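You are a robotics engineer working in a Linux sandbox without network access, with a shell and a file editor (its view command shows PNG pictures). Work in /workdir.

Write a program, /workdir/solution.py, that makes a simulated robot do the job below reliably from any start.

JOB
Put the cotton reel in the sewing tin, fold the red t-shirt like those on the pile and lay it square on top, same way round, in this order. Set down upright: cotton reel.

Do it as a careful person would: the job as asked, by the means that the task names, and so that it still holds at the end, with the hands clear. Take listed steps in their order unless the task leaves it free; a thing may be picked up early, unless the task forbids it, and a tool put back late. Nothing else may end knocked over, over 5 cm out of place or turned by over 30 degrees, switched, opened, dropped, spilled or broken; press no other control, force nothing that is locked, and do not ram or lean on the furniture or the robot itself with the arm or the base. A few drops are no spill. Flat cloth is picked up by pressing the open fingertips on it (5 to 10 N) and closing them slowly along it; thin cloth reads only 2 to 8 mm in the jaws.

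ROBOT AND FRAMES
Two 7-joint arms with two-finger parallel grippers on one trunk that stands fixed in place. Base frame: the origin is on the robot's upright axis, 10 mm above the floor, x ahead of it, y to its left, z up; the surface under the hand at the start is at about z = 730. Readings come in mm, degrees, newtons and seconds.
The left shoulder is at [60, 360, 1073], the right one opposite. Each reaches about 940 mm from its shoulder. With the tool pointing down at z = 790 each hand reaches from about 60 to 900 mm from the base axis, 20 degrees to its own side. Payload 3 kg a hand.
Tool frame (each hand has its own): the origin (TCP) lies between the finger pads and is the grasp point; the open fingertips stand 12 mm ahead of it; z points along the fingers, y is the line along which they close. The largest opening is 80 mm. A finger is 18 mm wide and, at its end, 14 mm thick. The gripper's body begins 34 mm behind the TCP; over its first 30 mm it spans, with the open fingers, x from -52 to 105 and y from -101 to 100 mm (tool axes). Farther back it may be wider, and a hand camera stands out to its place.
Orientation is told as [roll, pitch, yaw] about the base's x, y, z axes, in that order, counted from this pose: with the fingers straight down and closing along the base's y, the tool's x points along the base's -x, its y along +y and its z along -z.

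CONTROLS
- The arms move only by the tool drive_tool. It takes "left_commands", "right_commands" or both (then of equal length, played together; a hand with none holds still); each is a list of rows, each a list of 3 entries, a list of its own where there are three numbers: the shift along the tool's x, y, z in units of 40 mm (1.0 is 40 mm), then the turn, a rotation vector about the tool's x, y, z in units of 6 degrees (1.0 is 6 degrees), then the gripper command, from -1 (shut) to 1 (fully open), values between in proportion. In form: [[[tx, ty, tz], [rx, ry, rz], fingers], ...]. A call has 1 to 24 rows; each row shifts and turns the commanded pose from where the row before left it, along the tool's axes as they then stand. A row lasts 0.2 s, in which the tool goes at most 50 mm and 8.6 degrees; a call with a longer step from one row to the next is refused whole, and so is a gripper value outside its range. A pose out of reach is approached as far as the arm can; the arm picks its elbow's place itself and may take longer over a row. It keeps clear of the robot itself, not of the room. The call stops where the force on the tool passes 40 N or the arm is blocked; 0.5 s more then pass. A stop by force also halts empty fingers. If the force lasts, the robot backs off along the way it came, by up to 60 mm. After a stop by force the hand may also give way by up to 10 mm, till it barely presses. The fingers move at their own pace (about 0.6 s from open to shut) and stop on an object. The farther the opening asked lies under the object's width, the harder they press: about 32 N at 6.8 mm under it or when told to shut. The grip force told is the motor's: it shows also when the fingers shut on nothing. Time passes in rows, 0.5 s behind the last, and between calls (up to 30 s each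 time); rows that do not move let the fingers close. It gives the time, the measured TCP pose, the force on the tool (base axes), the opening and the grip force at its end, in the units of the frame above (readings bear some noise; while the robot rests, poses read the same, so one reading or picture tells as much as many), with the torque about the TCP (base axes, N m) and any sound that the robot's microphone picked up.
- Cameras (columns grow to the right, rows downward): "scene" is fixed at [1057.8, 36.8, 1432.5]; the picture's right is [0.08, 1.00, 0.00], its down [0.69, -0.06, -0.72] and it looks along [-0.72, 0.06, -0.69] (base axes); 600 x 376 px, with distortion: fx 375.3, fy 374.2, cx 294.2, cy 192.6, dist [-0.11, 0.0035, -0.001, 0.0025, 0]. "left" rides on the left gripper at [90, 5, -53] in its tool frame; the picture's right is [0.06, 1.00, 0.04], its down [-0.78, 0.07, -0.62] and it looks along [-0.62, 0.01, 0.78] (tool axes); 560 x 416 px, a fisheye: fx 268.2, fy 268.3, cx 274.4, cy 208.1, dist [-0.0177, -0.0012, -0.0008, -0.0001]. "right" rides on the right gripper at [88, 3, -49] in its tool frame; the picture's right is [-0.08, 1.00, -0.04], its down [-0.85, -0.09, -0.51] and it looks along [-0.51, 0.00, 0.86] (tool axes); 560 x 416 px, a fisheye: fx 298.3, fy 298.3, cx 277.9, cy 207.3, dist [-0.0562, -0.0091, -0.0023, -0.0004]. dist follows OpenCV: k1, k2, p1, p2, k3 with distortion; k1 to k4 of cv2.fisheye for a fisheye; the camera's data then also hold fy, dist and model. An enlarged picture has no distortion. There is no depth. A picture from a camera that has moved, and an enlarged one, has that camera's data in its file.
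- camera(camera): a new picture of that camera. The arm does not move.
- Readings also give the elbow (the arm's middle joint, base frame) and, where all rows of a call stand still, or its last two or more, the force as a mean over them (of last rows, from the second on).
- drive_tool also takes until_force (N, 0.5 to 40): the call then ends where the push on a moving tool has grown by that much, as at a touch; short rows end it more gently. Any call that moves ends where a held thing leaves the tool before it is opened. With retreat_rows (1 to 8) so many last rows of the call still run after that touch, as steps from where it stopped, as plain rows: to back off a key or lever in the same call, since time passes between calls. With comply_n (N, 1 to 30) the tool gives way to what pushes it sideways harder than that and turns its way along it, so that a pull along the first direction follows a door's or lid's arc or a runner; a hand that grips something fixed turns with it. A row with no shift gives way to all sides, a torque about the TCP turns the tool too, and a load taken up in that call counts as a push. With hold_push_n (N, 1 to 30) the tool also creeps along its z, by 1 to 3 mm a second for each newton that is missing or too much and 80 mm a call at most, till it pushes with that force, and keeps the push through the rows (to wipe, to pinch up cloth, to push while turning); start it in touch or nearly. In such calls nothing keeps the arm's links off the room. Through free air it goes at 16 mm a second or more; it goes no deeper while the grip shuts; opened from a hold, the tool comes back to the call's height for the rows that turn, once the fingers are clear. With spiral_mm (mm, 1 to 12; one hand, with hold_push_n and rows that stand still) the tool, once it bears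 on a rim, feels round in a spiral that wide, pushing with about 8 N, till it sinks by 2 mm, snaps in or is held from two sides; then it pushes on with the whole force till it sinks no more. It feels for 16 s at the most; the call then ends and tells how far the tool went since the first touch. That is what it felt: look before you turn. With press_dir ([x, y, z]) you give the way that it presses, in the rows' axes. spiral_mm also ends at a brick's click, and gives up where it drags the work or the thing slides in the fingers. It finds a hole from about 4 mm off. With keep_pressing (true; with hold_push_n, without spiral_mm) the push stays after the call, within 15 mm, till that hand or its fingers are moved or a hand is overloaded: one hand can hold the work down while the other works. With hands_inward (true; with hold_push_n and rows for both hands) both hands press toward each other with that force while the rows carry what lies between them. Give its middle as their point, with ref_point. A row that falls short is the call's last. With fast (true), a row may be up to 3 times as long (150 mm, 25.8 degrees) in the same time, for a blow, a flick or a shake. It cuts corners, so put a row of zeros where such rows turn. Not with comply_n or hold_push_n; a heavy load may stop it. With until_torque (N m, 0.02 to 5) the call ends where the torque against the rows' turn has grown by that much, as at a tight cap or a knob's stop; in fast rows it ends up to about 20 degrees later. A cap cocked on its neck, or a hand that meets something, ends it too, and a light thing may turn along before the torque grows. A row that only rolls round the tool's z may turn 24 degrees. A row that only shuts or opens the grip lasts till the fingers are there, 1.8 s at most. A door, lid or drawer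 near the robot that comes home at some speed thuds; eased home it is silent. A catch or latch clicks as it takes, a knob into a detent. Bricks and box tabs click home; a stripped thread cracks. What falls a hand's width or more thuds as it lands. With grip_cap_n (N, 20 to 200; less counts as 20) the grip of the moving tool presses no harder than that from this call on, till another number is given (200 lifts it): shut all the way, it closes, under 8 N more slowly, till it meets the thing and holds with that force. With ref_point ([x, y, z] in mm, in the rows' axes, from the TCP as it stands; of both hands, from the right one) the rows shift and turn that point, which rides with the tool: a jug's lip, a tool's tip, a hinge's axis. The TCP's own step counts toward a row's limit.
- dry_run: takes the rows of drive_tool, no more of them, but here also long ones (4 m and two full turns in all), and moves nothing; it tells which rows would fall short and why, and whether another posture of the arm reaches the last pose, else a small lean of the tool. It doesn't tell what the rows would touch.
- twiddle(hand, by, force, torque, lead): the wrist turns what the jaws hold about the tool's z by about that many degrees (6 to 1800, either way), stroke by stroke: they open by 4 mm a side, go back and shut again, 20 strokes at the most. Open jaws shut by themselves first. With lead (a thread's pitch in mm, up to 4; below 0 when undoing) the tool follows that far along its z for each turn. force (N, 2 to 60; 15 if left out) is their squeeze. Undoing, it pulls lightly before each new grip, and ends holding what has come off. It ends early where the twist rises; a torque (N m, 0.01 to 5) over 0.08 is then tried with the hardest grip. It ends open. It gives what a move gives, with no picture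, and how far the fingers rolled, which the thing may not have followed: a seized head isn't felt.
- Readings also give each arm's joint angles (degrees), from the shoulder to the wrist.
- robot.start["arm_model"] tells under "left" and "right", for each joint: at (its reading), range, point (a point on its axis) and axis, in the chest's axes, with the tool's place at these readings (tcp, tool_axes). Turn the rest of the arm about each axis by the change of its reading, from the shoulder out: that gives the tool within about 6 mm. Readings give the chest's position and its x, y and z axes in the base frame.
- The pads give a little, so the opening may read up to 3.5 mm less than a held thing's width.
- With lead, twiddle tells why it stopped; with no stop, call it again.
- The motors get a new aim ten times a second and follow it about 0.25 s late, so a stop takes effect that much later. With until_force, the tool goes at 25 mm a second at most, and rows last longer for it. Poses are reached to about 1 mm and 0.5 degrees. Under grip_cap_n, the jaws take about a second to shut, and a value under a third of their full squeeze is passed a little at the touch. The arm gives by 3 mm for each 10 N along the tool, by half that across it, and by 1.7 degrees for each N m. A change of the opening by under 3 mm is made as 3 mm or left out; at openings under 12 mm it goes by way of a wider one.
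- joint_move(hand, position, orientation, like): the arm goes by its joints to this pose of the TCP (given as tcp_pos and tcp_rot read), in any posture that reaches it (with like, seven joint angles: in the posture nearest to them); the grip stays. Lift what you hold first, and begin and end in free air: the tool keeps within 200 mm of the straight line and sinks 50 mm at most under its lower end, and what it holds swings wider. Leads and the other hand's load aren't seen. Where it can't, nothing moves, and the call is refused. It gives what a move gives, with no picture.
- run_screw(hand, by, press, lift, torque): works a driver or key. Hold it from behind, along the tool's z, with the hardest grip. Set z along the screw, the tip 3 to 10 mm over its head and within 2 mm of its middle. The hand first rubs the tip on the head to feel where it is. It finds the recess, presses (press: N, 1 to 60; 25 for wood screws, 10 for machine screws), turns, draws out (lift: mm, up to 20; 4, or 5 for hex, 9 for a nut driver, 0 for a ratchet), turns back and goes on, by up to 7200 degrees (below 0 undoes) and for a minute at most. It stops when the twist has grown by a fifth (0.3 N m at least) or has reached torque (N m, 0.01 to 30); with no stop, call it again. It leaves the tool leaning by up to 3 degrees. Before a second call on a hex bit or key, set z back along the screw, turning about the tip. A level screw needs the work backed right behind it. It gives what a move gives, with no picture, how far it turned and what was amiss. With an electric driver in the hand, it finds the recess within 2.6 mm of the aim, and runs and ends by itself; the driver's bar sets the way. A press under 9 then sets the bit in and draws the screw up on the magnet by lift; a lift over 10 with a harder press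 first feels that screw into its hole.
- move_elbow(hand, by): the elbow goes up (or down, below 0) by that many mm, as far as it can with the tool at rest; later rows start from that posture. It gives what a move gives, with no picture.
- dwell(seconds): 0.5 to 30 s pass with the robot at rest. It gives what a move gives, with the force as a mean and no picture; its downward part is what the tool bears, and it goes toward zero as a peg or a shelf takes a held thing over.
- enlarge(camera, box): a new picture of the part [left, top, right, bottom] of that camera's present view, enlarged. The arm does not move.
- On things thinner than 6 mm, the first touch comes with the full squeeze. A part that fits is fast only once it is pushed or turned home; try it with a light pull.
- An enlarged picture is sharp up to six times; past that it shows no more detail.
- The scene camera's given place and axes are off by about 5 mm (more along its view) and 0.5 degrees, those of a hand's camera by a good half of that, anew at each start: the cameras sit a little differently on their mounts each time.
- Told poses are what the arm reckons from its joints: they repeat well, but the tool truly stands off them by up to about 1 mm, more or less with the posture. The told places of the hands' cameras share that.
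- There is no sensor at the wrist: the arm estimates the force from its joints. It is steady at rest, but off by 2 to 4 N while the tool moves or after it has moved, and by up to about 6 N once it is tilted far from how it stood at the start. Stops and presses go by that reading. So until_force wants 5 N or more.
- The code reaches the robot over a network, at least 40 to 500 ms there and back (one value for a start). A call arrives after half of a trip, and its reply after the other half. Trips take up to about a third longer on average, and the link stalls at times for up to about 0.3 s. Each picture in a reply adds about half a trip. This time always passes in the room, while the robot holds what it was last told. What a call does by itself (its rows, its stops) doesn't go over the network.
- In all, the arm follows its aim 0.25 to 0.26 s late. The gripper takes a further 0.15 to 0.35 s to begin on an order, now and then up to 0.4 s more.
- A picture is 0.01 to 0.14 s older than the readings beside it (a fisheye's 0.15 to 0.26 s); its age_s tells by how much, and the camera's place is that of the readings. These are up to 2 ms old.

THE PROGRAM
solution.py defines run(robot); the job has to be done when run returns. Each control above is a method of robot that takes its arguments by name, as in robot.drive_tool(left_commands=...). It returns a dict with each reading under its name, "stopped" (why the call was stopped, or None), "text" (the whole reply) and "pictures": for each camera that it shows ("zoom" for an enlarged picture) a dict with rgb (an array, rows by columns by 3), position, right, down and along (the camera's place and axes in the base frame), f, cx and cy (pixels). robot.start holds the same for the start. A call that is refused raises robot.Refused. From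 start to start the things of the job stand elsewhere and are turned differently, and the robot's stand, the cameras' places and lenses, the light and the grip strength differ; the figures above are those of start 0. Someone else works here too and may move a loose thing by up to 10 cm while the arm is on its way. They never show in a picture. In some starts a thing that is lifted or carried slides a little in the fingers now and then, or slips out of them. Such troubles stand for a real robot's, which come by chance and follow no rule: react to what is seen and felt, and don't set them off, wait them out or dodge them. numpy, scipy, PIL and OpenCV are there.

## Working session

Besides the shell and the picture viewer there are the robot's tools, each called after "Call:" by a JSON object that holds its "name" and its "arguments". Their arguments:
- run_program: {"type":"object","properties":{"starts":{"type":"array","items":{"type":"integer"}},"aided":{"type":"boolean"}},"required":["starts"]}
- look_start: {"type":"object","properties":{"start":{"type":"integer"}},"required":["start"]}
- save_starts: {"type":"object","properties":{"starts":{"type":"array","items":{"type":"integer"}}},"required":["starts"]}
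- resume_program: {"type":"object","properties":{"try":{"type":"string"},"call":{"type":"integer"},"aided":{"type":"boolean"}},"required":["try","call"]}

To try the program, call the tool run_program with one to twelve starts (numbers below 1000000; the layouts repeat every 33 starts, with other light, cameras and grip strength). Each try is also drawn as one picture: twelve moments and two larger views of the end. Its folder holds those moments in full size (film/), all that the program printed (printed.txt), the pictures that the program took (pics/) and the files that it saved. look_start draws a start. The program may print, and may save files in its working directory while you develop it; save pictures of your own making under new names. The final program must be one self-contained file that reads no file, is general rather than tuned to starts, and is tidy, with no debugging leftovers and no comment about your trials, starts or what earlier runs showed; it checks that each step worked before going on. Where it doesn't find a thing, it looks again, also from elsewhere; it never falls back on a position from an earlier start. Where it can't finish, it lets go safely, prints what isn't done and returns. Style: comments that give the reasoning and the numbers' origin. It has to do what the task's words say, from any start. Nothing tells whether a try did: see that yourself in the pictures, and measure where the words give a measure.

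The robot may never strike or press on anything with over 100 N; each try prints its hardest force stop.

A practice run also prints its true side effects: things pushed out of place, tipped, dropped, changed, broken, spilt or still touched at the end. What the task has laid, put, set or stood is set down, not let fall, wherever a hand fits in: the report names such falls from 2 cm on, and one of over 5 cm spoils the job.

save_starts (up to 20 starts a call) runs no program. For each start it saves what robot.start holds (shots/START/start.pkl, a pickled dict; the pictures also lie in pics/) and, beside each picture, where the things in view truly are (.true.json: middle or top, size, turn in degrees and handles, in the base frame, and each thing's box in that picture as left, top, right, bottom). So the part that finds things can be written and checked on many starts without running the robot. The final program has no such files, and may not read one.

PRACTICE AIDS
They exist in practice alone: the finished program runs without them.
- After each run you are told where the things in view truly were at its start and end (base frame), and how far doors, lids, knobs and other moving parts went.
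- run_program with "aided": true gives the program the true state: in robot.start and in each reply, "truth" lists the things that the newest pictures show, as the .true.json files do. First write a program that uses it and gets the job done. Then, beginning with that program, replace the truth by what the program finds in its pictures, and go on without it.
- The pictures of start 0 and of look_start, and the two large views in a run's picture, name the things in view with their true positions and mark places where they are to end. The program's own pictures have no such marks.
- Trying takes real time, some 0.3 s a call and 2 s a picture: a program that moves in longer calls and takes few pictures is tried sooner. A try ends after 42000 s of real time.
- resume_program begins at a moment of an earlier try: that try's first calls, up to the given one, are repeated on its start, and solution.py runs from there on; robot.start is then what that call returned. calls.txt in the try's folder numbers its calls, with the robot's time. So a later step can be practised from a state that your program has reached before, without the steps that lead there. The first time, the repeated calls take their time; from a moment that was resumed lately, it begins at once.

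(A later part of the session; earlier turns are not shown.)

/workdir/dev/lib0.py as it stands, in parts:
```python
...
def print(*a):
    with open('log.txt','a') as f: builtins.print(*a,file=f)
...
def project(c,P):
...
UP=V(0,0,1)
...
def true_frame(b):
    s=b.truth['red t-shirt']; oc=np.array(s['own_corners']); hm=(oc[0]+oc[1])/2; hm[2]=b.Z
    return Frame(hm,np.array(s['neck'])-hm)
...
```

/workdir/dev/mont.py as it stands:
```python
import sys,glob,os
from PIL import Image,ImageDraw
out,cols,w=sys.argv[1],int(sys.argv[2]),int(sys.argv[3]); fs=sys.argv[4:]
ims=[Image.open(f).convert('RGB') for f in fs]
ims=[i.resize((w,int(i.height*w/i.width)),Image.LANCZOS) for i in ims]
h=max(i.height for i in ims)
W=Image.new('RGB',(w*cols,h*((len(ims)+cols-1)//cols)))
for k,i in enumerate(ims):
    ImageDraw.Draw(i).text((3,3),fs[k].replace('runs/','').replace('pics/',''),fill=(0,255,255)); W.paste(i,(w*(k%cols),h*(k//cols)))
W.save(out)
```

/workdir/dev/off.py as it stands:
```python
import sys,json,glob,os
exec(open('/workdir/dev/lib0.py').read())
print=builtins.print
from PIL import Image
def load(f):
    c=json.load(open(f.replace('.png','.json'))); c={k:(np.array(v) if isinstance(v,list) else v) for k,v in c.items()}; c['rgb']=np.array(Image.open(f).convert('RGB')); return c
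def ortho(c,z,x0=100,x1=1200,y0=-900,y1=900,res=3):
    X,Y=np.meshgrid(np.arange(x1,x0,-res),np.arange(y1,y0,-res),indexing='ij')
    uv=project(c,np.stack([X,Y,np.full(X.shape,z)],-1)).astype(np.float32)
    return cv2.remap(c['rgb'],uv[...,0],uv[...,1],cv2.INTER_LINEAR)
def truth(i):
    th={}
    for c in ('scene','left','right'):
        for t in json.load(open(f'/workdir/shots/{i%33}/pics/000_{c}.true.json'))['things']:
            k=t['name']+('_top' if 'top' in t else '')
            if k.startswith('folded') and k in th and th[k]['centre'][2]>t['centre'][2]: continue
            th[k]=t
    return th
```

```bash
cd /workdir; python3 - <<'E'
import re,glob,collections
D=collections.defaultdict(list)
for f in sorted(glob.glob('runs/018*/log.txt')):
    for l in open(f):
        if l.startswith('T '):
            k=int(l[2])
            for m in re.finditer(r'([rl]) z(\S+) w(\S+) (\S+) g(\S+) corner \[(\S+), (\S+)\]',l):
                D[k,m[1]].append('%s/%s/%s'%(m[4],m[5],m[7]))
for k in sorted(D): print(k,' '.join(D[k]))
E
grep -h SHORT runs/018*/log.txt | cut -c1-120 | head -5; python3 dev/mont.py pics/a.png 6 330 $(ls runs/018_start0/pics/*right.png | tail -16); grep '^T' runs/018_start0/log.txt | head -8 | cut -c1-50
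```

```text
(0, 'l') 2.4/31/-5 2.5/27/-6 3.4/21/-8 3.1/20/3 3.4/31/-5 2.4/29/-10 3.1/15/-8 2.5/17/-25 3.7/11/-4 2.2/35/2 3.1/23/-7 3.7/27/-8
(0, 'r') 2.5/24/0 2.4/25/-11 2.5/16/-7 4.1/21/-12 2.2/28/-4 2.5/31/-4 2.5/16/-9 2.7/15/-7 2.4/33/-8 2.4/35/0 2.5/19/-2 2.8/23/0
(1, 'l') 3.5/29/-7 3.1/25/-4 5.8/2/-13 3.2/21/6 3.1/31/-2 1.9/31/-13 3.9/14/-3 2.9/15/1 2.5/35/-5 3.5/35/-3 4.0/27/-12 3.4/30/0
(1, 'r') 3.1/32/0 3.8/30/-11 2.5/20/2 4.0/21/-8 2.5/23/-3 2.5/26/-1 2.5/19/0 2.5/22/-6 2.5/35/2 2.4/36/-5 3.1/24/-12 2.5/30/-8
(2, 'l') 2.9/32/-10 3.2/26/-16 3.4/21/-8 4.0/21/-4 3.0/31/-2 3.0/31/-7 3.5/20/-4 3.2/22/0 3.5/35/-10 3.6/35/-6 3.4/24/-2 3.1/27/4
(2, 'r') 2.7/30/-1 3.6/31/-13 5.9/2/-3 3.8/19/-15 2.5/27/0 2.5/27/-3 2.7/16/3 2.8/22/-1 2.4/27/-6 3.5/35/-13 2.8/24/0 2.8/22/1
(3, 'l') 3.4/21/0 3.1/33/-1 4.3/21/-17 4.0/21/-11 3.8/31/-12 2.5/28/-8 4.8/14/-3 3.8/23/3 3.2/35/0 3.2/35/-4 3.4/24/6 3.4/28/-1
(3, 'r') 2.5/26/5 2.5/32/-4 3.4/21/-11 3.2/17/-10 2.4/31/-12 2.5/30/2 2.7/15/-13 2.8/15/-6 2.6/36/-1 2.5/33/0 2.8/27/0 3.1/21/0
(4, 'l') 4.3/9/-2 4.1/10/-14 3.2/4/-9 4.1/6/-13 2.2/26/-15 3.6/7/-6 2.2/16/-9 4.1/7/-8 2.0/35/-11 3.5/36/2 2.5/29/-20 3.7/19/-7
(4, 'r') 3.1/8/-12 2.4/20/-23 2.0/21/-20 3.1/9/-19 1.9/32/-16 2.9/12/-25 2.4/16/-30 2.4/22/-20 2.0/35/-30 2.8/6/-11 3.1/6/-12 3.1/6/-9
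(5, 'l') 3.8/7/-5 3.6/27/-6 3.8/21/-11 5.8/3/0 3.1/31/-16 3.1/30/-3 4.1/17/-1 3.6/17/-16 3.5/35/-14 3.8/8/-9 4.3/30/-14 3.4/27/2
(5, 'r') 3.6/26/-8 4.1/23/-15 3.2/21/-17 3.4/18/-22 3.4/6/-29 3.1/31/-12 3.6/16/-23 3.8/16/-18 3.1/35/-25 3.4/35/-17 4.3/9/0 3.7/29/-15
(6, 'l') 1.8/31/-27 3.1/25/-6 3.2/21/-8 3.2/21/4 2.9/31/-16 1.9/16/-25 3.1/22/-11 2.7/19/-20 3.1/35/-5 3.4/22/-3 3.4/27/-4 3.4/30/-9
(6, 'r') 2.1/28/-14 2.5/27/-13 2.5/21/-5 3.8/21/-14 2.5/31/0 2.4/29/-10 2.4/18/-14 2.4/20/-22 2.8/15/-7 2.4/35/-4 2.5/30/-2 1.9/23/-16
(7, 'l') 2.7/30/-3 2.5/30/-5 2.5/21/-8 2.3/21/-12 2.5/31/-11 1.8/21/-28 2.7/22/-10 2.0/16/-6 2.4/16/-11 2.5/35/1 3.7/30/-3 2.2/23/-8
(7, 'r') 2.4/22/-1 2.4/25/-11 2.2/21/-11 3.1/21/-15 2.2/31/-8 2.2/31/-13 2.4/21/-11 2.5/14/-13 2.5/35/-3 3.0/8/-3 2.2/29/-5 1.9/24/-9
SHORT 5 None []
SHORT 5 None []
SHORT 5 None []
SHORT 5 None []
SHORT 5 None []
T 6 r z15.5 w2.1 2.1 g28 corner [-1, -14] l z15.5 
T 2 r z15.1 w2.7 2.7 g30 corner [4, -1] l z14.8 w3
T 1 r z14.7 w3.1 3.1 g32 corner [0, 0] l z14.3 w8.
T 7 r z14.8 w2.5 2.4 g22 corner [1, -1] l z14.4 w2
T 3 r z15.1 w2.7 2.5 g26 corner [3, 5] l z14.7 w3.
T 0 r z15.2 w2.5 2.5 g24 corner [6, 0] l z14.6 w2.
T 5 r z15.1 w3.6 3.6 g26 corner [3, -8] l z15.1 w3
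T 4 r z15.0 w3.2 3.1 g8 corner [7, -12] l z14.8 w4
```

View /workdir/pics/a.png

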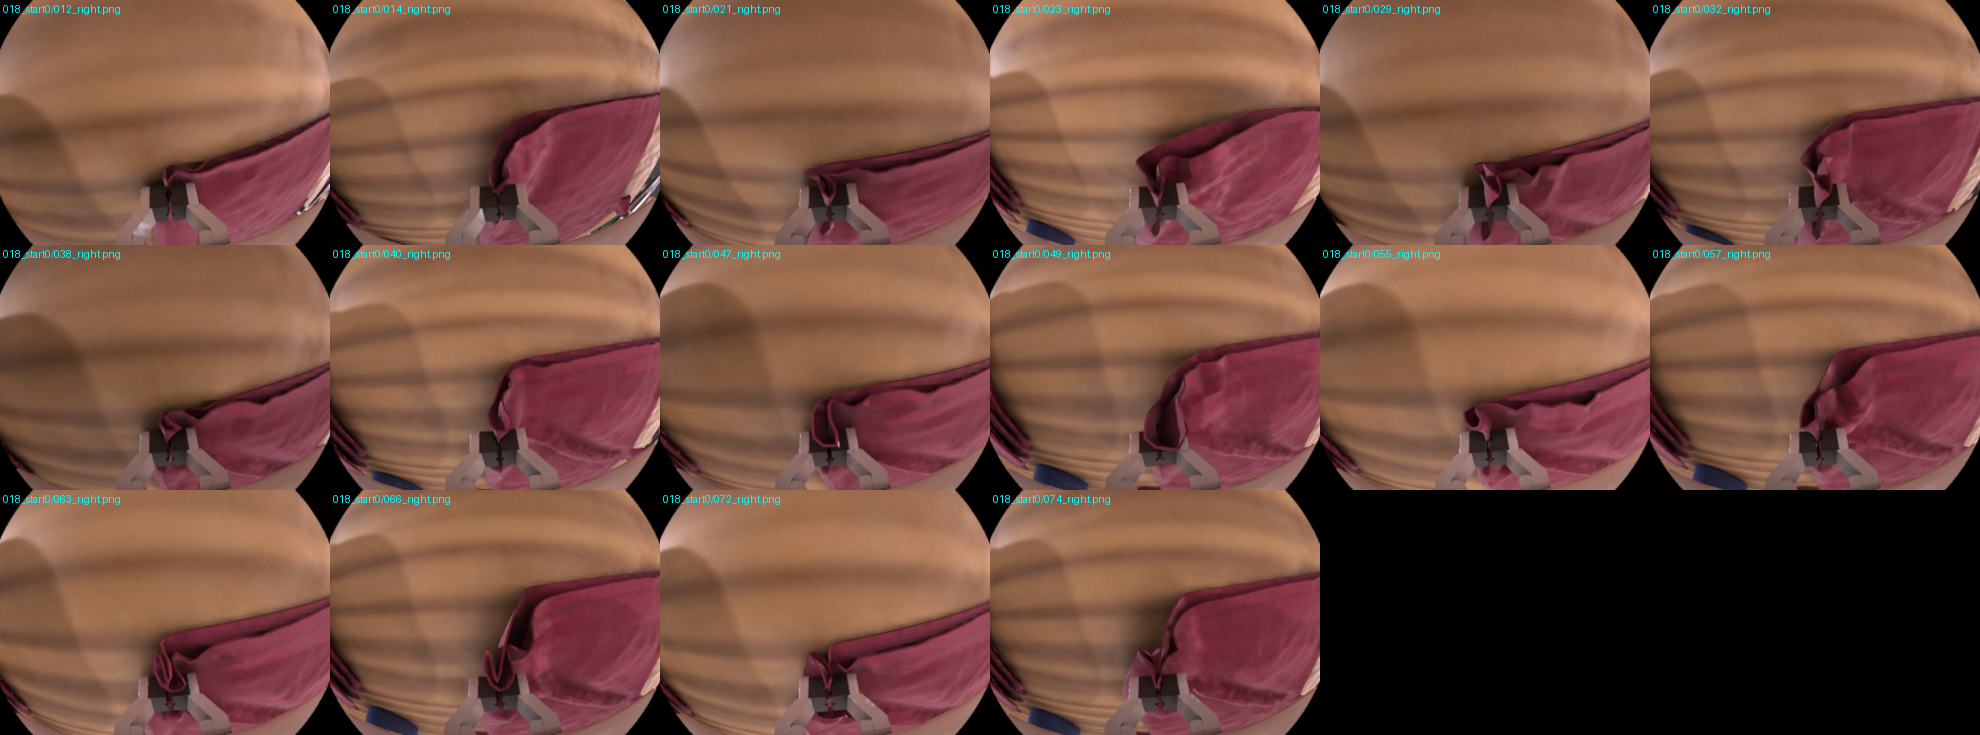

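```bash
cd /workdir; grep -h SHORT runs/018*/log.txt | grep -v 'None \[\]' | cut -c1-140 | sort | uniq -c | sort -rn | head -5; cat > /tmp/t.py <<'E'
exec(open('dev/off.py').read())
class B: pass
acc=0;cnt=0
A,C=np.meshgrid(np.arange(-30,540),np.arange(-310,311),indexing='ij')
for f in sorted(glob.glob('runs/017_start*/pics/002_left.png')):
    i=int(f.split('start')[1].split('/')[0])
    if i not in (33,38,12,18): continue
    b=B(); b.truth=pickle.load(open(f.split('pics')[0]+'truth.pkl','rb')); b.Z=b.truth['cotton reel']['foot_top_z'][0]; F=true_frame(b)
    c=load(f); P=F.o+A[...,None]*F.u+C[...,None]*F.v+UP*3; uv=project(c,P).astype(np.float32)
    im=cv2.remap(c['rgb'].astype(np.float32)+4,uv[...,0],uv[...,1],cv2.INTER_LINEAR,borderValue=(1,1,1)); r=np.log(im[...,0]/im[...,1])
    s=np.median(r[100:400,200:400]); t=np.median(r[100:280,520:600]); m=(r>(s+t)/2).astype(np.uint8)
    k=max(cv2.findContours(m,cv2.RETR_EXTERNAL,cv2.CHAIN_APPROX_NONE)[0],key=len)
    print(i,[(int(p[1]-30),int(p[0]-310)) for p in cv2.approxPolyDP(k,3.5,True)[:,0]])
E
python3 /tmp/t.py; cat runs/017_start33/pics/002_left.json
```

```text
12 [(4, 179), (0, 169), (2, -182), (24, -186), (292, -187), (295, -194), (283, -228), (381, -287), (415, -241), (445, -187), (491, -74), (501, -63), (490, -26), (489, 13), (503, 51), (491, 67), (452, 169), (389, 273), (378, 276), (286, 219), (284, 211), (295, 187), (292, 179)]
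18 [(-3, -182), (283, -182), (289, -191), (277, -221), (372, -281), (385, -272), (438, -183), (483, -69), (492, -59), (479, -7), (480, 26), (491, 56), (481, 67), (437, 175), (375, 273), (362, 273), (278, 220), (276, 212), (288, 183), (283, 177), (-4, 174), (-7, -152)]
33 [(1, -179), (286, -181), (276, -220), (368, -277), (383, -266), (439, -173), (479, -69), (490, -59), (479, -24), (478, 15), (491, 55), (480, 66), (440, 172), (378, 274), (369, 275), (278, 218), (289, 183), (284, 179), (0, 179)]
38 [(-3, 181), (-7, 150), (-3, -179), (285, -180), (273, -219), (366, -277), (371, -275), (432, -178), (439, -160), (434, -153), (448, -142), (475, -67), (486, -58), (475, -17), (474, 19), (488, 53), (475, 64), (437, 172), (379, 269), (368, 277), (276, 220), (274, 213), (286, 186), (282, 179)]
{"position": [540.0, 249.0, 1298.3], "right": [-0.0872, 0.9959, 0.0239], "down": [0.9554, 0.0768, 0.2853], "along": [0.2823, 0.0477, -0.9581], "f": 297.1, "cx": 267.3, "cy": 212.4, "fy": 297.1, "dist": [-0.0639, -0.0146, -0.0022, 0.0004], "model": "fisheye", "age_s": 0.184}
```

```bash
mkdir -p /workdir/src; cd /workdir/src; cat > a_base.py <<'E'
"""Put the cotton reel in the sewing tin, then fold the t-shirt and lay it on the pile.

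The shirt lies face down with its hem toward the robot. Both hands fold its two sides
in and then its collar end back over the hem, which brings the chest on top. The packet
is turned on the table until it faces the way of the pile, taken by its two collar
corners and drawn onto the pile. Where a grip is out of reach or too near the tin or the
pile, the cloth is first slid along the table under the fingertips.

Lengths are in mm, angles in degrees, forces in N, all in the base frame.
"""
import re
from dataclasses import dataclass, field, replace

import cv2
import numpy as np
from scipy import ndimage
from scipy.optimize import least_squares
from scipy.spatial.transform import Rotation

SIDE = {"left": 1, "right": -1}
UP = np.array([0.0, 0.0, 1.0])

# From the robot's description.
TABLE_GUESS = 740       # the work top, give or take 10; it is then found by touch
TIP = 12                # fingertips ahead of the TCP
WIDE = 80               # largest opening
CAMERA_AT = (89, 4, -51)  # about where a hand's camera sits in the tool frame
PRESS = 7               # middle of the 5 to 10 N that pinching cloth takes
MAX_ROWS = 24


class Trouble(Exception):
    """A step could not be done."""


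class Slipped(Trouble):
    """What a hand held has left it."""


# ---------------------------------------------------------------- geometry

def direction(heading):
    return np.array([np.cos(np.radians(heading)), np.sin(np.radians(heading)), 0.0])


def heading_of(vector):
    return float(np.degrees(np.arctan2(vector[1], vector[0])))


def wrap(angle, period=360):
    return (angle + period / 2) % period - period / 2


def at_height(point, z):
    return np.array([point[0], point[1], z], float)


def along_polyline(corners, spacing):
    """Points about `spacing` apart on the lines between the corners."""
    corners = np.asarray(corners, float)
    return np.concatenate([np.linspace(a, b, max(1, round(np.linalg.norm(b - a) / spacing)), endpoint=False)
                           for a, b in zip(corners, corners[1:])])


class Frame:
    """Level axes: `a` runs ahead (on a shirt, toward the collar), `c` to the left of it."""

    def __init__(self, origin, heading):
        self.origin, self.heading = np.asarray(origin, float), heading
        self.ahead, self.left = direction(heading), direction(heading + 90)

    def at(self, a, c, z=0.0):
        return self.origin + np.multiply.outer(a, self.ahead) + np.multiply.outer(c, self.left) + z * UP

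    def local(self, points):
        offset = points - self.origin
        return offset @ self.ahead, offset @ self.left


class Box(Frame):
    """A rectangle about the frame's origin."""

    def __init__(self, origin, heading, length, width):
        super().__init__(origin, heading)
        self.length, self.width = length, width

    def rim(self):
        corners = np.array([(1, 1), (1, -1), (-1, -1), (-1, 1), (1, 1)]) * (self.length / 2, self.width / 2)
        return self.at(*along_polyline(corners, 15).T)


@dataclass(frozen=True)
class Pose:
    """A hand: turned by `yaw` while pointing down, then tipped so that the fingers point
    toward the level vector `lean` by as many degrees as that is long."""
    point: np.ndarray
    yaw: float
    opening: float = WIDE
    lean: np.ndarray = field(default_factory=lambda: np.zeros(3))

    def axes(self):
        turn = Rotation.from_rotvec(np.cross(self.lean, UP), degrees=True) \
            * Rotation.from_euler("z", self.yaw, degrees=True)
        return turn.as_matrix() @ np.diag([-1.0, 1.0, -1.0])

    def but(self, **changes):
        return replace(self, **changes)

    def moved(self, shift):
        return self.but(point=self.point + shift)

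    def toward(self, other, share):
        return Pose(*(mine + share * (theirs - mine) for mine, theirs in zip(vars(self).values(),
                                                                             vars(other).values())))


def shoulder(hand):
    return np.array([60.0, 360.0 * SIDE[hand], 1073.0])


def stretch(hand, pose, shift=0.0):
    """Distance from shoulder to wrist. In the arm model the wrist lies 207 behind the
    TCP and 88 off the tool's axis; the elbow's range lets it be 200 to 710 away."""
    axis = pose.axes()[:, 2]
    offset = pose.point + shift - 207 * axis - shoulder(hand)
    return np.hypot(np.linalg.norm(np.cross(offset, axis), axis=-1) - 88, offset @ axis)


LONGEST, SHORTEST = 700, 235    # the elbow's range, less a margin


def within_reach(hand, pose):
    """The pose, leaned outward or inward as far as the arm needs to get there."""
    outward = direction(heading_of(pose.point - shoulder(hand)))
    for _ in range(20):
        reach = stretch(hand, pose)
        if SHORTEST <= reach <= LONGEST:
            break
        pose = pose.but(lean=pose.lean + (2 if reach > LONGEST else -2) * outward)
    return pose


def viewing_pose(point, height, yaw):
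    """Puts the hand's camera `height` over the point. With 23 degrees of lean, the part
    of the picture that the fingers leave free (about 60 degrees) is centred on it."""
    pose = Pose(point + height * UP, yaw, lean=-23 * direction(yaw))
    return pose.moved(-pose.axes() @ CAMERA_AT)


# ---------------------------------------------------------------- motion

class Hands:
    """Moves the hands through poses, and keeps the latest readings."""

    def __init__(self, robot):
        self.robot, self.reading = robot, robot.start
        self.pose = {hand: self._measured(hand, self.width(hand)) for hand in SIDE}

    def width(self, hand):
        return self.reading[hand + "_gripper_width"]

    def squeeze(self, hand):
        return self.reading[hand + "_grasp_force"]

    def _measured(self, hand, opening):
        point = np.array(self.reading[hand + "_tcp_pos"], float)
        turn = Rotation.from_euler("xyz", self.reading[hand + "_tcp_rot"], degrees=True)
        fingers = turn.apply(-UP)
        lean = np.degrees(np.arccos(min(1.0, -fingers[2]))) * direction(heading_of(fingers))
        yaw = (Rotation.from_rotvec(np.cross(UP, lean), degrees=True) * turn).as_rotvec(degrees=True)[2]
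        # Count the yaw from the middle of the last joint's range, so that no turn passes its stop.
        middle = heading_of(point - shoulder(hand)) - 45 * SIDE[hand]
        return Pose(point, middle + wrap(yaw - middle), opening, lean)

    def picture(self, hand):
        self.reading = self.robot.camera(camera=hand)
        return dict(self.reading["pictures"][hand], hand=hand, pose=self._measured(hand, self.width(hand)))

    def _rows(self, hand, path):
        rows, last = [], self._measured(hand, 0)
        for pose in path:
            axes = last.axes()
            turn = Rotation.from_matrix(axes.T @ pose.axes()).as_rotvec(degrees=True)
            rows.append([((pose.point - last.point) @ axes / 40).tolist(), (turn / 6).tolist(),
                         float(np.clip(2 * pose.opening / WIDE - 1, -1, 1))])
            last = pose
        return rows

    def play(self, paths, carrying=False, **options):
        """One row for each pose. Returns whether `until_force` ended it at a touch."""
        while any(paths.values()):
            part = {hand: path[:MAX_ROWS] for hand, path in paths.items()}
            commands = {hand + "_commands": self._rows(hand, path) for hand, path in part.items()}
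            self.reading = self.robot.drive_tool(**commands, **options)
            stopped = self.reading["stopped"] or ""
            row = re.search(r"row (\d+)", stopped)
            done = int(row.group(1)) if row else MAX_ROWS
            astray = False
            for hand, path in part.items():
                aim = path[:done][-1]
                self.pose[hand] = self._measured(hand, aim.opening)
                astray |= np.linalg.norm(self.pose[hand].point - aim.point) > 12
            if "left the tool" in stopped:
                # Cloth that shifts between closing or opening fingers is told as that too.
                if carrying:
                    raise Slipped("it slipped out of the fingers")
                self.move({hand: [path[:done][-1]] for hand, path in part.items()}, **options)
            elif stopped and "until_force" in options:
                return True
            elif stopped:
                raise Trouble("the arm was stopped: " + stopped)
            elif astray and "out of reach" in self.reading["text"]:
                raise Trouble("a pose was out of reach")
            paths = {hand: path[done:] for hand, path in paths.items()}
        return False

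    def move(self, routes, step=42, turn=7.5, **options):
        """Both hands pass their lists of poses together, `step` mm a row at most."""
        last, paths = dict(self.pose), {hand: [] for hand in routes}
        for poses in zip(*routes.values()):
            aims = dict(zip(routes, poses))
            count = int(np.ceil(max(
                max(1, np.linalg.norm(aim.point - last[hand].point) / step,
                    np.hypot(1.1 * (aim.yaw - last[hand].yaw), 1.1 * np.linalg.norm(aim.lean - last[hand].lean)) / turn)
                for hand, aim in aims.items())))
            for hand, aim in aims.items():
                paths[hand] += [last[hand].toward(aim, (row + 1) / count).but(opening=aim.opening)
                                for row in range(count)]
            last = aims
        return self.play(paths, **options)

    def go(self, hand, *poses, **options):
        return self.move({hand: poses}, **options)

    def shift(self, hands, *shifts, **options):
        self.move({hand: [self.pose[hand].moved(shift) for shift in shifts] for hand in hands}, **options)

    def grip(self, hands, opening):
        """A call of one row that stands still lasts till the fingers are there."""
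        self.play({hand: [self._measured(hand, opening)] for hand in hands})

    def feel(self, hand, pose, depth):
        """Height of the surface under a pose, by touch."""
        self.go(hand, pose.moved(50 * UP), pose)
        if not self.go(hand, pose.moved(-depth * UP), step=4, until_force=5):
            raise Trouble("no surface where one was expected")
        height = self.pose[hand].point[2] - TIP
        self.go(hand, pose.moved(50 * UP))
        return height


E
cat > b_vision.py <<'E'
# ---------------------------------------------------------------- vision

# Left half of the outline of the spread shirt (a, c), measured in pictures from above:
# hem, armpit, the sleeve's two corners, shoulder line, neck. Its scale is fitted.
HEM_CORNER, ARMPIT, CUFF_LOW, CUFF_TOP = (0, 181), (292, 183), (279, 219), (383, 277)
HALF_SHIRT = np.array([(0, 0), HEM_CORNER, ARMPIT, CUFF_LOW, CUFF_TOP, (443, 175), (484, 68), (496, 57),
                       (484, 20), (484, 0)], float)


def project(picture, points):
    """Pixels of points in a hand camera's (fisheye) picture, and the angle off its axis."""
    offset = points - np.asarray(picture["position"])
    x, y, z = (offset @ np.asarray(picture[axis]) for axis in ("right", "down", "along"))
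    off_axis = np.hypot(x, y) + 1e-9
    angle = np.arctan2(off_axis, z)
    gain = angle * np.polyval([*picture["dist"][::-1], 1], angle ** 2) / off_axis
    return picture["cx"] + picture["f"] * gain * x, picture["cy"] + picture["fy"] * gain * y, angle


class View:
    """A hand camera's picture, laid flat on the level plane through `centre`."""

    def __init__(self, picture, centre, radius, cell=2.0):
        self.picture, self.cell = picture, cell
        self.eye = np.asarray(picture["position"], float)
        steps = np.arange(-radius, radius, cell)
        self.points = Frame(centre, 0).at(*np.meshgrid(steps, steps, indexing="ij"))
        column, row, angle = project(picture, self.points)
        rgb = cv2.GaussianBlur(np.asarray(picture["rgb"], np.float32), (0, 0), 0.7)
        rgb = cv2.remap(rgb, column.astype(np.float32), row.astype(np.float32), cv2.INTER_LINEAR)
        self.seen = (rgb.max(axis=2) > 14) & (angle < 1.15) & ~self._behind_fingers()
        # Ratios of the channels hardly change with shade; the 4 calms the grain in the dark.
        red, self.light, blue = np.log(rgb + 4).transpose(2, 0, 1)
        self.redness, self.warmth = red - self.light, red - blue

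    def _behind_fingers(self):
        pose = self.picture["pose"]
        eye, rays = (self.eye - pose.point) @ pose.axes(), (self.points - self.eye) @ pose.axes()
        reach = (eye[0] - 10) / np.maximum(-rays[..., 0], 1e-6)     # to the fingers' near faces
        across = np.abs(eye[1] + reach * rays[..., 1]) - pose.opening / 2
        depth = eye[2] + reach * rays[..., 2]
        return (depth < -28) | ((depth < TIP + 3) & (across > -8) & (across < 50) & (reach < 1))

    def blobs(self, mask, least, most=np.inf):
        """Connected parts of a mask, holes filled, with areas (mm2) in a range; largest first."""
        labels, _ = ndimage.label(ndimage.binary_opening(mask & self.seen, np.ones((3, 3))))
        areas = np.bincount(labels.ravel()) * self.cell ** 2
        return [ndimage.binary_fill_holes(labels == label) for label in np.argsort(-areas)
                if label and least <= areas[label] <= most]

    def area(self, blob):
        return blob.sum() * self.cell ** 2

    def middle(self, blob):
        return self.points[blob].mean(axis=0)

    def distance(self, blob):
        """Signed distance to a blob's edge, negative inside."""
        outside, inside = (cv2.distanceTransform(part.astype(np.uint8), cv2.DIST_L2, 5) for part in (~blob, blob))
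        return np.where(blob, 0.5 - inside, outside - 0.5) * self.cell

    def around(self, blob, near, far):
        distance = self.distance(blob)
        return (distance > near) & (distance < far) & self.seen

    def cells(self, points):
        return (points - self.points[0, 0])[..., :2] / self.cell

    def sample(self, image, points):
        return ndimage.map_coordinates(image, self.cells(points).T, order=1, mode="nearest", output=float)

    def covered_by(self, points):
        """The cells that a convex body, given by points on it, hides from the camera."""
        rays = points - self.eye
        flat = self.eye + rays * (self.points[0, 0, 2] - self.eye[2]) / np.minimum(rays[:, 2:], -10)
        hull = cv2.convexHull(self.cells(flat)[:, ::-1].astype(np.int32))
        return cv2.fillConvexPoly(np.zeros(self.seen.shape, np.uint8), hull, 1) > 0


def red_threshold(view):
    """The redness halfway between the cloth and the wood round it, for one camera in this light."""
    warm = view.redness[view.seen & (view.warmth > 0.3) & (view.light > 3)]
    if warm.size < 1000:
        return None
    threshold = np.mean(np.percentile(warm, [20, 96]))
    for _ in range(3):
        blobs = view.blobs(view.redness > threshold, 15000)
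        if not blobs:
            return None
        cloth, wood = np.median(view.redness[blobs[0]]), np.median(view.redness[view.around(blobs[0], 8, 40)])
        threshold = (cloth + wood) / 2
    return threshold if cloth - wood > 0.18 else None


def shirt_outline(scale, sides=(1, -1)):
    return np.concatenate([along_polyline(HALF_SHIRT * (1, side), 10) for side in sides]) * scale


def fit_outline(view, blob, outline, guess, free_scale=False):
    """Lays an outline on a blob's edge, heedless of parts that are missing or turned over.
    Returns its frame, its scale and the share of it that lies within 6 mm of the edge."""
    distance = view.distance(blob)

    def frame(values):
        return Frame(at_height(values, guess.origin[2]), values[2])

    def misses(values):
        return view.sample(distance, frame(values).at(*(outline * (values[3] if free_scale else 1)).T))

    values = [*guess.origin[:2], guess.heading, 1.0]
    for tolerance in (15, 3):
        values = least_squares(misses, values, loss="cauchy", f_scale=tolerance, x_scale=[1, 1, 0.2, 0.003],
                               bounds=([-np.inf] * 3 + [0.85], [np.inf] * 3 + [1.15]), max_nfev=25).x
    return frame(values), values[3], np.mean(np.abs(misses(values)) < 6)


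def fit_box(view, blob, heading):
    """The rectangle that follows a blob's edge, with the axis nearest to `heading` ahead."""
    points = view.points[blob]
    edge = view.points[blob & ~ndimage.binary_erosion(blob)]
    angle = cv2.minAreaRect(edge[:, :2].astype(np.float32))[2]
    guess = Frame(points.mean(axis=0), heading + wrap(angle - heading, 90))

    def box(values):
        return Box(at_height(values, guess.origin[2]), *values[2:])

    def misses(values):
        a, c = box(values).local(edge)
        return np.maximum(np.abs(a) - values[3] / 2, np.abs(c) - values[4] / 2) + view.cell / 2

    size = [np.std(side) * 12 ** 0.5 for side in guess.local(points)]
    return box(least_squares(misses, [*guess.origin[:2], guess.heading, *size], loss="soft_l1", f_scale=2).x)


def fit_folded(view, blob, red, heading):
    """A folded shirt's rectangle, collar ahead. The chest print lies nearer the fold than
    the collar; `heading` decides only where no print shows."""
    printed = (view.distance(blob) < -12) & (view.redness < red) & view.seen
    if view.area(printed) > 300:
        offset = view.middle(blob) - view.middle(printed)
        if np.linalg.norm(offset) > 15:
            heading = heading_of(offset)
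    return fit_box(view, blob, heading)


def find_corner(points, guess, out, aside):
    """Where the cloth's edges facing `out` and `aside` meet near a guess; the corner itself may be round."""
    corner = guess
    points = points[np.linalg.norm((points - guess)[:, :2], axis=1) < 90]
    for first, second in [(out, aside), (aside, out)] * 3:
        depth = (corner - points) @ second
        band = points[(depth > 14) & (depth < 34)]
        if len(band) < 20:
            return None
        corner = corner + first * np.percentile((band - corner) @ first, 99)
    return corner


def round_blobs(view, mask, smallest, largest):
    """(middle, diameter, blob) of the discs in a mask."""
    found = []
    for blob in view.blobs(mask, 0.3 * smallest ** 2, largest ** 2):
        centre, radius = cv2.minEnclosingCircle(view.points[blob][:, :2].astype(np.float32))
        if smallest < 2 * radius < largest and view.area(blob) > 0.66 * np.pi * radius ** 2:
            found.append((at_height(centre, view.points[0, 0, 2]), 2 * radius, blob))
    return found


def find_tins(view):
    """The tin is the one blue, round thing, a hand's span across."""
    return round_blobs(view, ndimage.binary_closing(view.warmth < -0.3, iterations=2), 85, 175)


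def find_flanges(view):
    """The reel's top: a cream disc, lighter and less red than the wood."""
    wood = view.seen & (view.warmth > 0.3)
    if wood.sum() < 100:
        return []
    wood &= view.redness <= np.percentile(view.redness[wood], 30)
    light, redness = np.median(view.light[wood]), np.median(view.redness[wood])
    cream = (view.light > light + 0.12) & (view.redness < redness - 0.1) & (view.warmth > -0.05)
    return round_blobs(view, cream, 21, 48)


E
cat > /workdir/dev/vis.py <<'E'
import json,glob,pickle,time,sys
exec(open('/workdir/src/a_base.py').read()+open('/workdir/src/b_vision.py').read())
from PIL import Image
def load(f,pose=None):
    c=json.load(open(f.replace('.png','.json'))); c['rgb']=np.array(Image.open(f).convert('RGB')); c['pose']=pose; return c
E
cat > /tmp/t.py <<'E'
exec(open('/workdir/dev/vis.py').read())
np.set_printoptions(suppress=True,precision=0)
for d in sorted(glob.glob('/workdir/runs/017_start*')):
    T=pickle.load(open(d+'/truth.pkl','rb')); Z=T['cotton reel']['foot_top_z'][0]; t0=time.time()
    pl=load(d+'/pics/002_left.png',Pose(np.array([600,250,1220.]),0,80,-22*direction(0)))
    v=View(pl,np.array([600,150,Z+3]),650,2.5); red=red_threshold(v); b=v.blobs(v.redness>red,60000)[0]
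    fits=[fit_outline(v,b,shirt_outline(1),Frame(v.middle(b)-250*direction(h),h),True) for h in range(-180,180,45)]
    F,s,q=max(fits,key=lambda f:f[2]); oc=np.array(T['red t-shirt']['own_corners'])
    print(d[-7:],'red %.2f s %.3f q %.2f'%(red,s,q),np.round(sorted(f[2] for f in fits)[-4:],2).tolist(),F.at(0,182)-oc[1],F.at(484,0)-T['red t-shirt']['neck'],'%.1fs'%(time.time()-t0))
    fs=sorted(glob.glob(d+'/pics/*right.png'))
    pr=load(fs[1],Pose(np.array([560,-200,1170.]),0,80,-22*direction(0)))
    for p in (pl,pr):
        v=View(p,np.array([550,-100,Z+48]),500,2)
        print('   tin',[((c-T['sewing tin']['centre'])[:2],round(D-T['sewing tin']['size'][0])) for c,D,_ in find_tins(v)],'reel',[((c-T['cotton reel']['centre'])[:2],round(D)) for c,D,_ in find_flanges(v)])
    red=red_threshold(v); P=T['folded red t-shirt']; G=Frame(at_height(P['centre'],Z+62),P['yaw']+90)
    v=View(load(fs[2],Pose(G.at(70,0,230),G.heading,80,-22*G.ahead)),G.at(0,0,-10),220,1.5); b=v.blobs(v.redness>red,20000)[0]; B=fit_folded(v,b,red,90)
    print('   pile',np.array(G.local(B.origin)),'%.1f'%wrap(B.heading-G.heading),round(B.length),round(B.width),end=' ')
    r=T['cotton reel']; top=at_height(r['centre'],r['foot_top_z'][1]); v=View(load(fs[3],Pose(top+50*UP,0)),top,130,1); print('close',[((c-top)[:2],round(D)) for c,D,_ in find_flanges(v)],end=' ')
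    top=at_height(T['sewing tin']['centre'],top[2]+5); v=View(load(fs[6],Pose(top+100*UP,0,50)),top,130,1); print('in tin',[((c-top)[:2],round(D)) for c,D,_ in find_flanges(v)+find_tins(v)])
E
python3 /tmp/t.py
```

```text
start11 red 0.54 s 0.995 q 0.86 [0.44, 0.86, 0.86, 0.86] [3. 2. 1.] [5. 4. 1.] 0.2s
   tin [(array([-9., 16.]), 26)] reel [(array([2., 1.]), 31)]
   tin [(array([-13.,   1.]), 7)] reel [(array([-3., -1.]), 32)]
   pile [-5. -3.] -1.3 224 202 close [(array([-4., -2.]), 34)] in tin [(array([-3., -2.]), 31), (array([-7., -2.]), 117)]
start12 red 0.70 s 1.010 q 0.90 [0.42, 0.9, 0.9, 0.9] [ 1. -3.  1.] [ 1. -3.  2.] 0.2s
   tin [(array([ 7., 14.]), 33)] reel [(array([ 0., -8.]), 26), (array([727., 229.]), 23)]
   tin [(array([-4.,  0.]), 15)] reel []
   pile [ 0. -2.] -1.3 230 208 close [(array([ 4., -0.]), 34)] in tin [(array([ 0., -0.]), 32), (array([-2., -0.]), 120)]
start17 red 0.74 s 0.994 q 0.83 [0.31, 0.4, 0.83, 0.83] [-7. -2.  1.] [-5. -7.  1.] 0.2s
   tin [] reel []
   tin [] reel []
   pile [-1. -3.] -1.5 229 207 close [(array([ 3., -2.]), 37)] in tin [(array([ 1., -1.]), 35)]
start18 red 0.55 s 1.003 q 1.00 [0.27, 0.39, 1.0, 1.0] [-6. -5.  1.] [-5. -2.  2.] 0.2s
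   tin [(array([-8.,  7.]), 20)] reel [(array([-2., -4.]), 37), (array([ 169., -352.]), 31)]
   tin [(array([-9., -3.]), 8)] reel [(array([-6.,  1.]), 38)]
   pile [-5. -1.] -1.5 226 204 close [(array([-4.,  0.]), 37)] in tin [(array([-7., -1.]), 34), (array([-5., -0.]), 123)]
start21 red 0.67 s 0.997 q 0.81 [0.2, 0.38, 0.81, 0.81] [3. 2. 0.] [5. 3. 2.] 0.2s
   tin [(array([-5., 18.]), 29)] reel []
   tin [(array([-4.,  0.]), 8)] reel [(array([-2.,  2.]), 30)]
   pile [-3. -1.] -1.1 227 204 close [(array([-0.,  1.]), 36)] in tin [(array([-4.,  1.]), 123)]
start22 red 0.58 s 0.999 q 0.95 [0.39, 0.41, 0.95, 0.95] [-3.  2.  1.] [ 1. -4.  2.] 0.2s
   tin [(array([-9., 17.]), 35)] reel [(array([ -26., -248.]), 41)]
   tin [(array([-3., -4.]), 1)] reel [(array([ 1., -5.]), 36)]
   pile [-2. -4.] -1.6 225 203 close [(array([-0., -3.]), 36)] in tin [(array([-3., -2.]), 33), (array([-2., -2.]), 122)]
start24 red 0.52 s 0.994 q 0.97 [0.39, 0.41, 0.97, 0.97] [ 6. -2.  1.] [16.  1.  2.] 0.2s
   tin [(array([-4., 13.]), 23)] reel [(array([6., 1.]), 31)]
   tin [(array([-15.,  -4.]), 10)] reel [(array([-2., -1.]), 30)]
   pile [-5. -0.] -1.8 223 201 close [] in tin [(array([-4.,  1.]), 30), (array([-7., -0.]), 121)]
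start33 red 0.70 s 0.995 q 1.00 [0.42, 0.45, 1.0, 1.0] [-2.  0.  0.] [-2. -1.  1.] 0.2s
   tin [(array([-9., 14.]), 21)] reel [(array([-2., -1.]), 33)]
   tin [(array([-4., -3.]), 9)] reel [(array([-4.,  3.]), 36)]
   pile [-3. -2.] -1.8 226 203 close [(array([-1., -3.]), 33)] in tin [(array([-1., -2.]), 31), (array([-4., -1.]), 123)]
start38 red 0.56 s 0.995 q 1.00 [0.3, 0.4, 1.0, 1.0] [-6. -1.  0.] [-6. -0.  1.] 0.2s
   tin [] reel [(array([-3.,  2.]), 34), (array([487., 311.]), 23)]
   tin [] reel [(array([-0.,  2.]), 34)]
   pile [ 0. -0.] -1.2 230 207 close [(array([4., 1.]), 37)] in tin [(array([-1.,  1.]), 33), (array([-2.,  1.]), 117)]
_start4 red 0.52 s 0.996 q 0.82 [0.32, 0.33, 0.82, 0.82] [1. 5. 2.] [4. 6. 2.] 0.2s
   tin [(array([-4., 18.]), 20)] reel [(array([2., 3.]), 29)]
   tin [] reel [(array([1., 1.]), 31), (array([ -62., -186.]), 23), (array([ -55., -216.]), 24)]
   pile [ 1. -0.] -1.6 227 205 close [(array([3., 1.]), 34)] in tin [(array([3., 1.]), 31), (array([-1.,  1.]), 115)]
```

```bash
cd /workdir; cat >> dev/vis.py <<'E'
def dataset():
    for i in range(200):
        try: s=pickle.load(open(f'/workdir/shots/{i}/start.pkl','rb'))
        except OSError: continue
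        T={}
        for c in ('scene','left','right'):
            for t in json.load(open(f'/workdir/shots/{i}/pics/000_{c}.true.json'))['things']:
                if 'top' not in t: T[t['name']]=t
        for h in SIDE: yield f'{i}{h[0]}',dict(s['pictures'][h],pose=Pose(np.array(s[h+'_tcp_pos']),0)),T
    for d in sorted(glob.glob('/workdir/runs/017_start*')):
        T=pickle.load(open(d+'/truth.pkl','rb')); fs=sorted(glob.glob(d+'/pics/*right.png')); n=d.split('start')[1]
        r=T['cotton reel']; top=at_height(r['centre'],r['foot_top_z'][1])
        yield n+'SL',load(d+'/pics/002_left.png',Pose(np.array([600,250,1220.]),0,80,-22*direction(0))),T
        yield n+'SR',load(fs[1],Pose(np.array([560,-200,1170.]),0,80,-22*direction(0))),T
        yield n+'C',load(fs[3],Pose(top+50*UP,0)),T
        t=at_height(T['sewing tin']['centre'],top[2]+5)
        yield n+'T',load(fs[6],Pose(t+100*UP,0,50)),dict(T,**{'cotton reel':dict(r,centre=t,foot_top_z=[r['foot_top_z'][0],t[2]])})
E
cat > /tmp/t.py <<'E'
exec(open('/workdir/dev/vis.py').read())
np.set_printoptions(suppress=True,precision=2,linewidth=200)
A=[];B=[];ims=[]
for n,p,T in dataset():
    if 'sewing tin' in T:
        t=T['sewing tin']; c=at_height(t['centre'],t['foot_top_z'][1]); v=View(p,c,130); d=np.linalg.norm(v.points-c,axis=2)
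        if v.seen[d<70].all():
            w=(d>100)&v.seen; A.append([*np.percentile(v.warmth[d<55],[10,50,90]),*np.percentile(v.redness[d<55],[10,50,90]),np.median(v.warmth[w])])
    if 'cotton reel' in T:
        t=T['cotton reel']; c=at_height(t['centre'],t['foot_top_z'][1]); v=View(p,c,130,1.5); d=np.linalg.norm(v.points-c,axis=2)
        if v.seen[d<20].all():
            w=(d>40)&v.seen&(v.warmth>.3); w&=v.redness<np.percentile(v.redness[w],30); f=(d>6)&(d<11)
            B.append([np.median(x[f])-np.median(x[w]) for x in(v.light,v.redness,v.warmth)]+[np.median(x[f]) for x in(v.light,v.redness,v.warmth)])
print(len(A),len(B))
print(np.percentile(A,[0,5,50,95,100],axis=0)); print(np.percentile(B,[0,5,25,50,75,95,100],axis=0))
E
python3 /tmp/t.py; python3 dev/mont.py pics/a.png 4 420 runs/017_start17/pics/003_right.png $(ls runs/017_start24/pics/*right.png | sed -n 4p) $(ls runs/017_start21/pics/*right.png | sed -n 7p) runs/017_start4/pics/003_right.png
```

```text
77 68
[[-1.73 -1.43 -1.08 -1.14 -0.85 -0.56  0.34]
 [-1.62 -1.27 -0.78 -0.94 -0.71 -0.32  0.45]
 [-1.27 -0.96 -0.22 -0.69 -0.46 -0.06  0.7 ]
 [-1.06 -0.55  0.18 -0.51 -0.18  0.07  1.18]
 [-0.98 -0.08  0.36 -0.4   0.    0.4   1.35]]
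[[ 0.37 -0.41 -1.34  5.01 -0.09 -0.05]
 [ 0.42 -0.37 -1.04  5.16 -0.02  0.06]
 [ 0.54 -0.3  -0.76  5.25  0.01  0.11]
 [ 0.63 -0.23 -0.61  5.35  0.05  0.19]
 [ 0.73 -0.19 -0.48  5.41  0.07  0.23]
 [ 0.82 -0.14 -0.28  5.49  0.13  0.31]
 [ 0.93 -0.1  -0.15  5.51  0.17  0.38]]
```

View /workdir/pics/a.png

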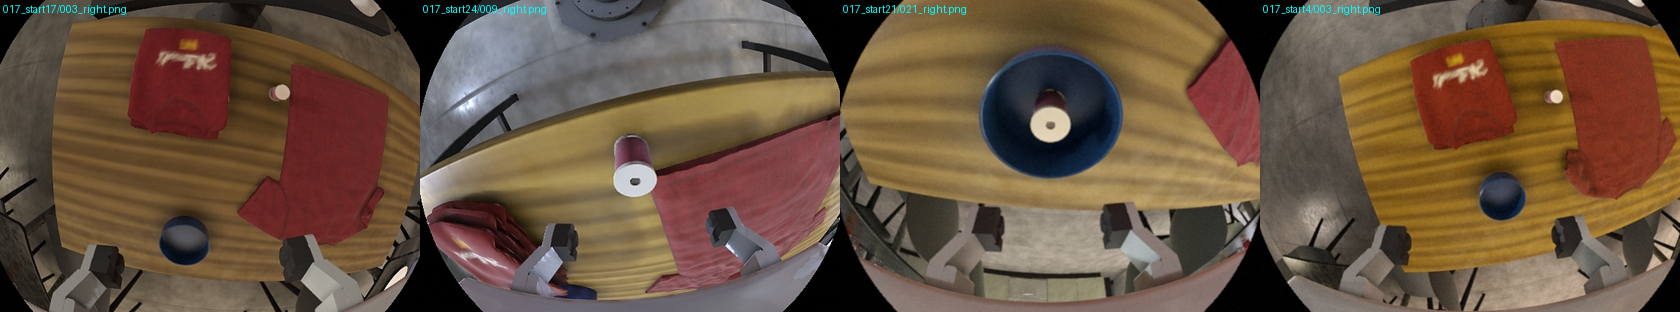

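```bash
cd /workdir; python3 - <<'E'
s=open('src/b_vision.py').read()
s=s[:s.index('def round_blobs')]+'''@dataclass
class Disc:
    middle: np.ndarray
    diameter: float
    roundness: float
    blob: np.ndarray


def find_discs(view, mask, smallest, largest):
    """Round patches of a mask that stand on the table: what lies round them is coloured,
    unlike the grey floor and the white robot. Their hulls bridge glare and holes."""
    discs = []
    for part in view.blobs(mask, 0.25 * smallest ** 2, largest ** 2):
        centre, radius = cv2.minEnclosingCircle(view.points[part][:, :2].astype(np.float32))
        diameter = 2 * radius + view.cell / 2
        if not smallest < diameter < largest:
            continue
        blob = view.covered_by(view.points[part])
        roundness = view.area(blob) / (np.pi * diameter ** 2 / 4)
        ring = view.around(blob, 5, 25)
        if roundness > 0.7 and ring.any() and np.mean(np.abs(view.warmth[ring]) > 0.3) > 0.5:
            discs.append(Disc(at_height(centre, view.points[0, 0, 2]), diameter, roundness, blob))
    return discs


def find_tin(view):
    """The tin is the one blue, round thing, a hand's span across."""
    return max(find_discs(view, view.warmth < -0.3, 85, 175), key=lambda disc: disc.roundness, default=None)


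def find_flange(view):
    """The reel's cream top. Wood and cloth hold little blue, so it stands out most in that
    channel; several levels are tried, and the roundest, best set-off disc is taken."""
    def merit(disc):
        contrast = np.median(view.blue[disc.blob]) - np.percentile(view.blue[view.around(disc.blob, 5, 25)], 80)
        return min(contrast, 0.6) * disc.roundness

    pale = (view.redness < 0.25) & (view.warmth > -0.25)
    discs = [disc for level in (4.5, 4.7, 4.9, 5.1) for disc in find_discs(view, pale & (view.blue > level), 23, 46)]
    return max((disc for disc in discs if merit(disc) > 0.25), key=merit, default=None)


'''
s=s.replace('''red, self.light, blue = np.log(rgb + 4).transpose(2, 0, 1)
        self.redness, self.warmth = red - self.light, red - blue''','''red, self.green, self.blue = np.log(rgb + 4).transpose(2, 0, 1)
        self.redness, self.warmth = red - self.green, red - self.blue''').replace('view.light > 3','view.green > 3')
s=s.replace('''        labels, _ = ndimage.label(ndimage.binary_opening(mask & self.seen, np.ones((3, 3))))
        areas = np.bincount(labels.ravel()) * self.cell ** 2
        return [ndimage.binary_fill_holes(labels == label) for label in np.argsort(-areas)
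                if label and least <= areas[label] <= most]''','''        mask = cv2.morphologyEx((mask & self.seen).astype(np.uint8), cv2.MORPH_OPEN, np.ones((3, 3), np.uint8))
        outlines, _ = cv2.findContours(mask, cv2.RETR_EXTERNAL, cv2.CHAIN_APPROX_SIMPLE)
        return [cv2.fillPoly(np.zeros_like(mask), [outline], 1) > 0
                for outline in sorted(outlines, key=cv2.contourArea, reverse=True)
                if least <= cv2.contourArea(outline) * self.cell ** 2 <= most]''').replace("self.cells(flat)[:, ::-1].astype(np.int32)","self.cells(flat)[:, ::-1].round().astype(np.int32)")
open('src/b_vision.py','w').write(s)
E
cat > /tmp/t.py <<'E'
exec(open('/workdir/dev/vis.py').read())
np.set_printoptions(suppress=True,precision=1,linewidth=200)
E={'sewing tin':[],'cotton reel':[]}; t0=time.time(); N=0
for n,p,T in dataset():
    Z=T['red t-shirt']['own_corners'][1][2]-2; N+=1
    v=View(p,at_height(p['position'],Z+50),450 if n[-1] in'lrLR' else 200,2 if n[-1] in'lrLR' else 1)
    tin=find_tin(v)
    P=T.get('folded red t-shirt')
    if P: G=Box(at_height(P['centre'],Z+62),P['yaw']+90,230,205); v.seen&=~v.covered_by(G.rim())
    for k,f in(('sewing tin',tin),('cotton reel',find_flange(v))):
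        if k not in T: continue
        c=at_height(T[k]['centre'],T[k]['foot_top_z'][1]); c=v.eye+(c-v.eye)*(Z+50-v.eye[2])/(c[2]-v.eye[2]); d=np.linalg.norm(v.points-c,axis=2)<T[k]['size'][0]/2+4
        vis=v.area(d&v.seen)>.98*np.pi*(T[k]['size'][0]/2+4)**2
        if f is None:
            if vis: print(n,k,'missed',(c-v.eye))
        elif np.linalg.norm(f.middle-c)>25: print(n,k,'WRONG',vis,f.middle,f.diameter,f.roundness)
        elif vis: E[k].append([*(f.middle-c)[:2],f.diameter-T[k]['size'][0]])
for k in E: print(k,len(E[k]),np.percentile(E[k],[0,10,50,90,100],axis=0).T)
print((time.time()-t0)/N)
E
python3 /tmp/t.py
```

```text
5l sewing tin WRONG False [ 767.9 -133.1  782. ] 107.96822357177734 0.7331117068810256
5r sewing tin WRONG False [ 783.4 -182.4  782. ] 156.51541137695312 0.7191284290538804
6r sewing tin missed [ 386.8  -55.1 -273.5]
9r sewing tin missed [ 391.1   47.2 -274.9]
20l sewing tin missed [ 199.1 -385.6 -268.5]
25r sewing tin WRONG True [ 737.5 -251.2  796. ] 157.8950653076172 0.7370543681657936
38r sewing tin missed [ 338.4  -24.6 -290.5]
17SR sewing tin missed [ 298.9  -59.2 -457.8]
22SL cotton reel missed [-255.4 -309.4 -508.3]
38SR sewing tin missed [ 314.3   15.7 -467.2]
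sewing tin 50 [[-24.6 -16.3  -7.4   0.1   4. ]
 [ -7.9  -4.2  -0.3   2.7  18.4]
 [ -5.9  -2.8   9.9  25.2  31. ]]
cotton reel 71 [[-8.4 -3.9 -0.9  3.3  4.9]
 [-5.4 -2.9  0.3  4.4  8.6]
 [-3.5 -1.   1.3  5.1  7.5]]
0.0595715324083964
```

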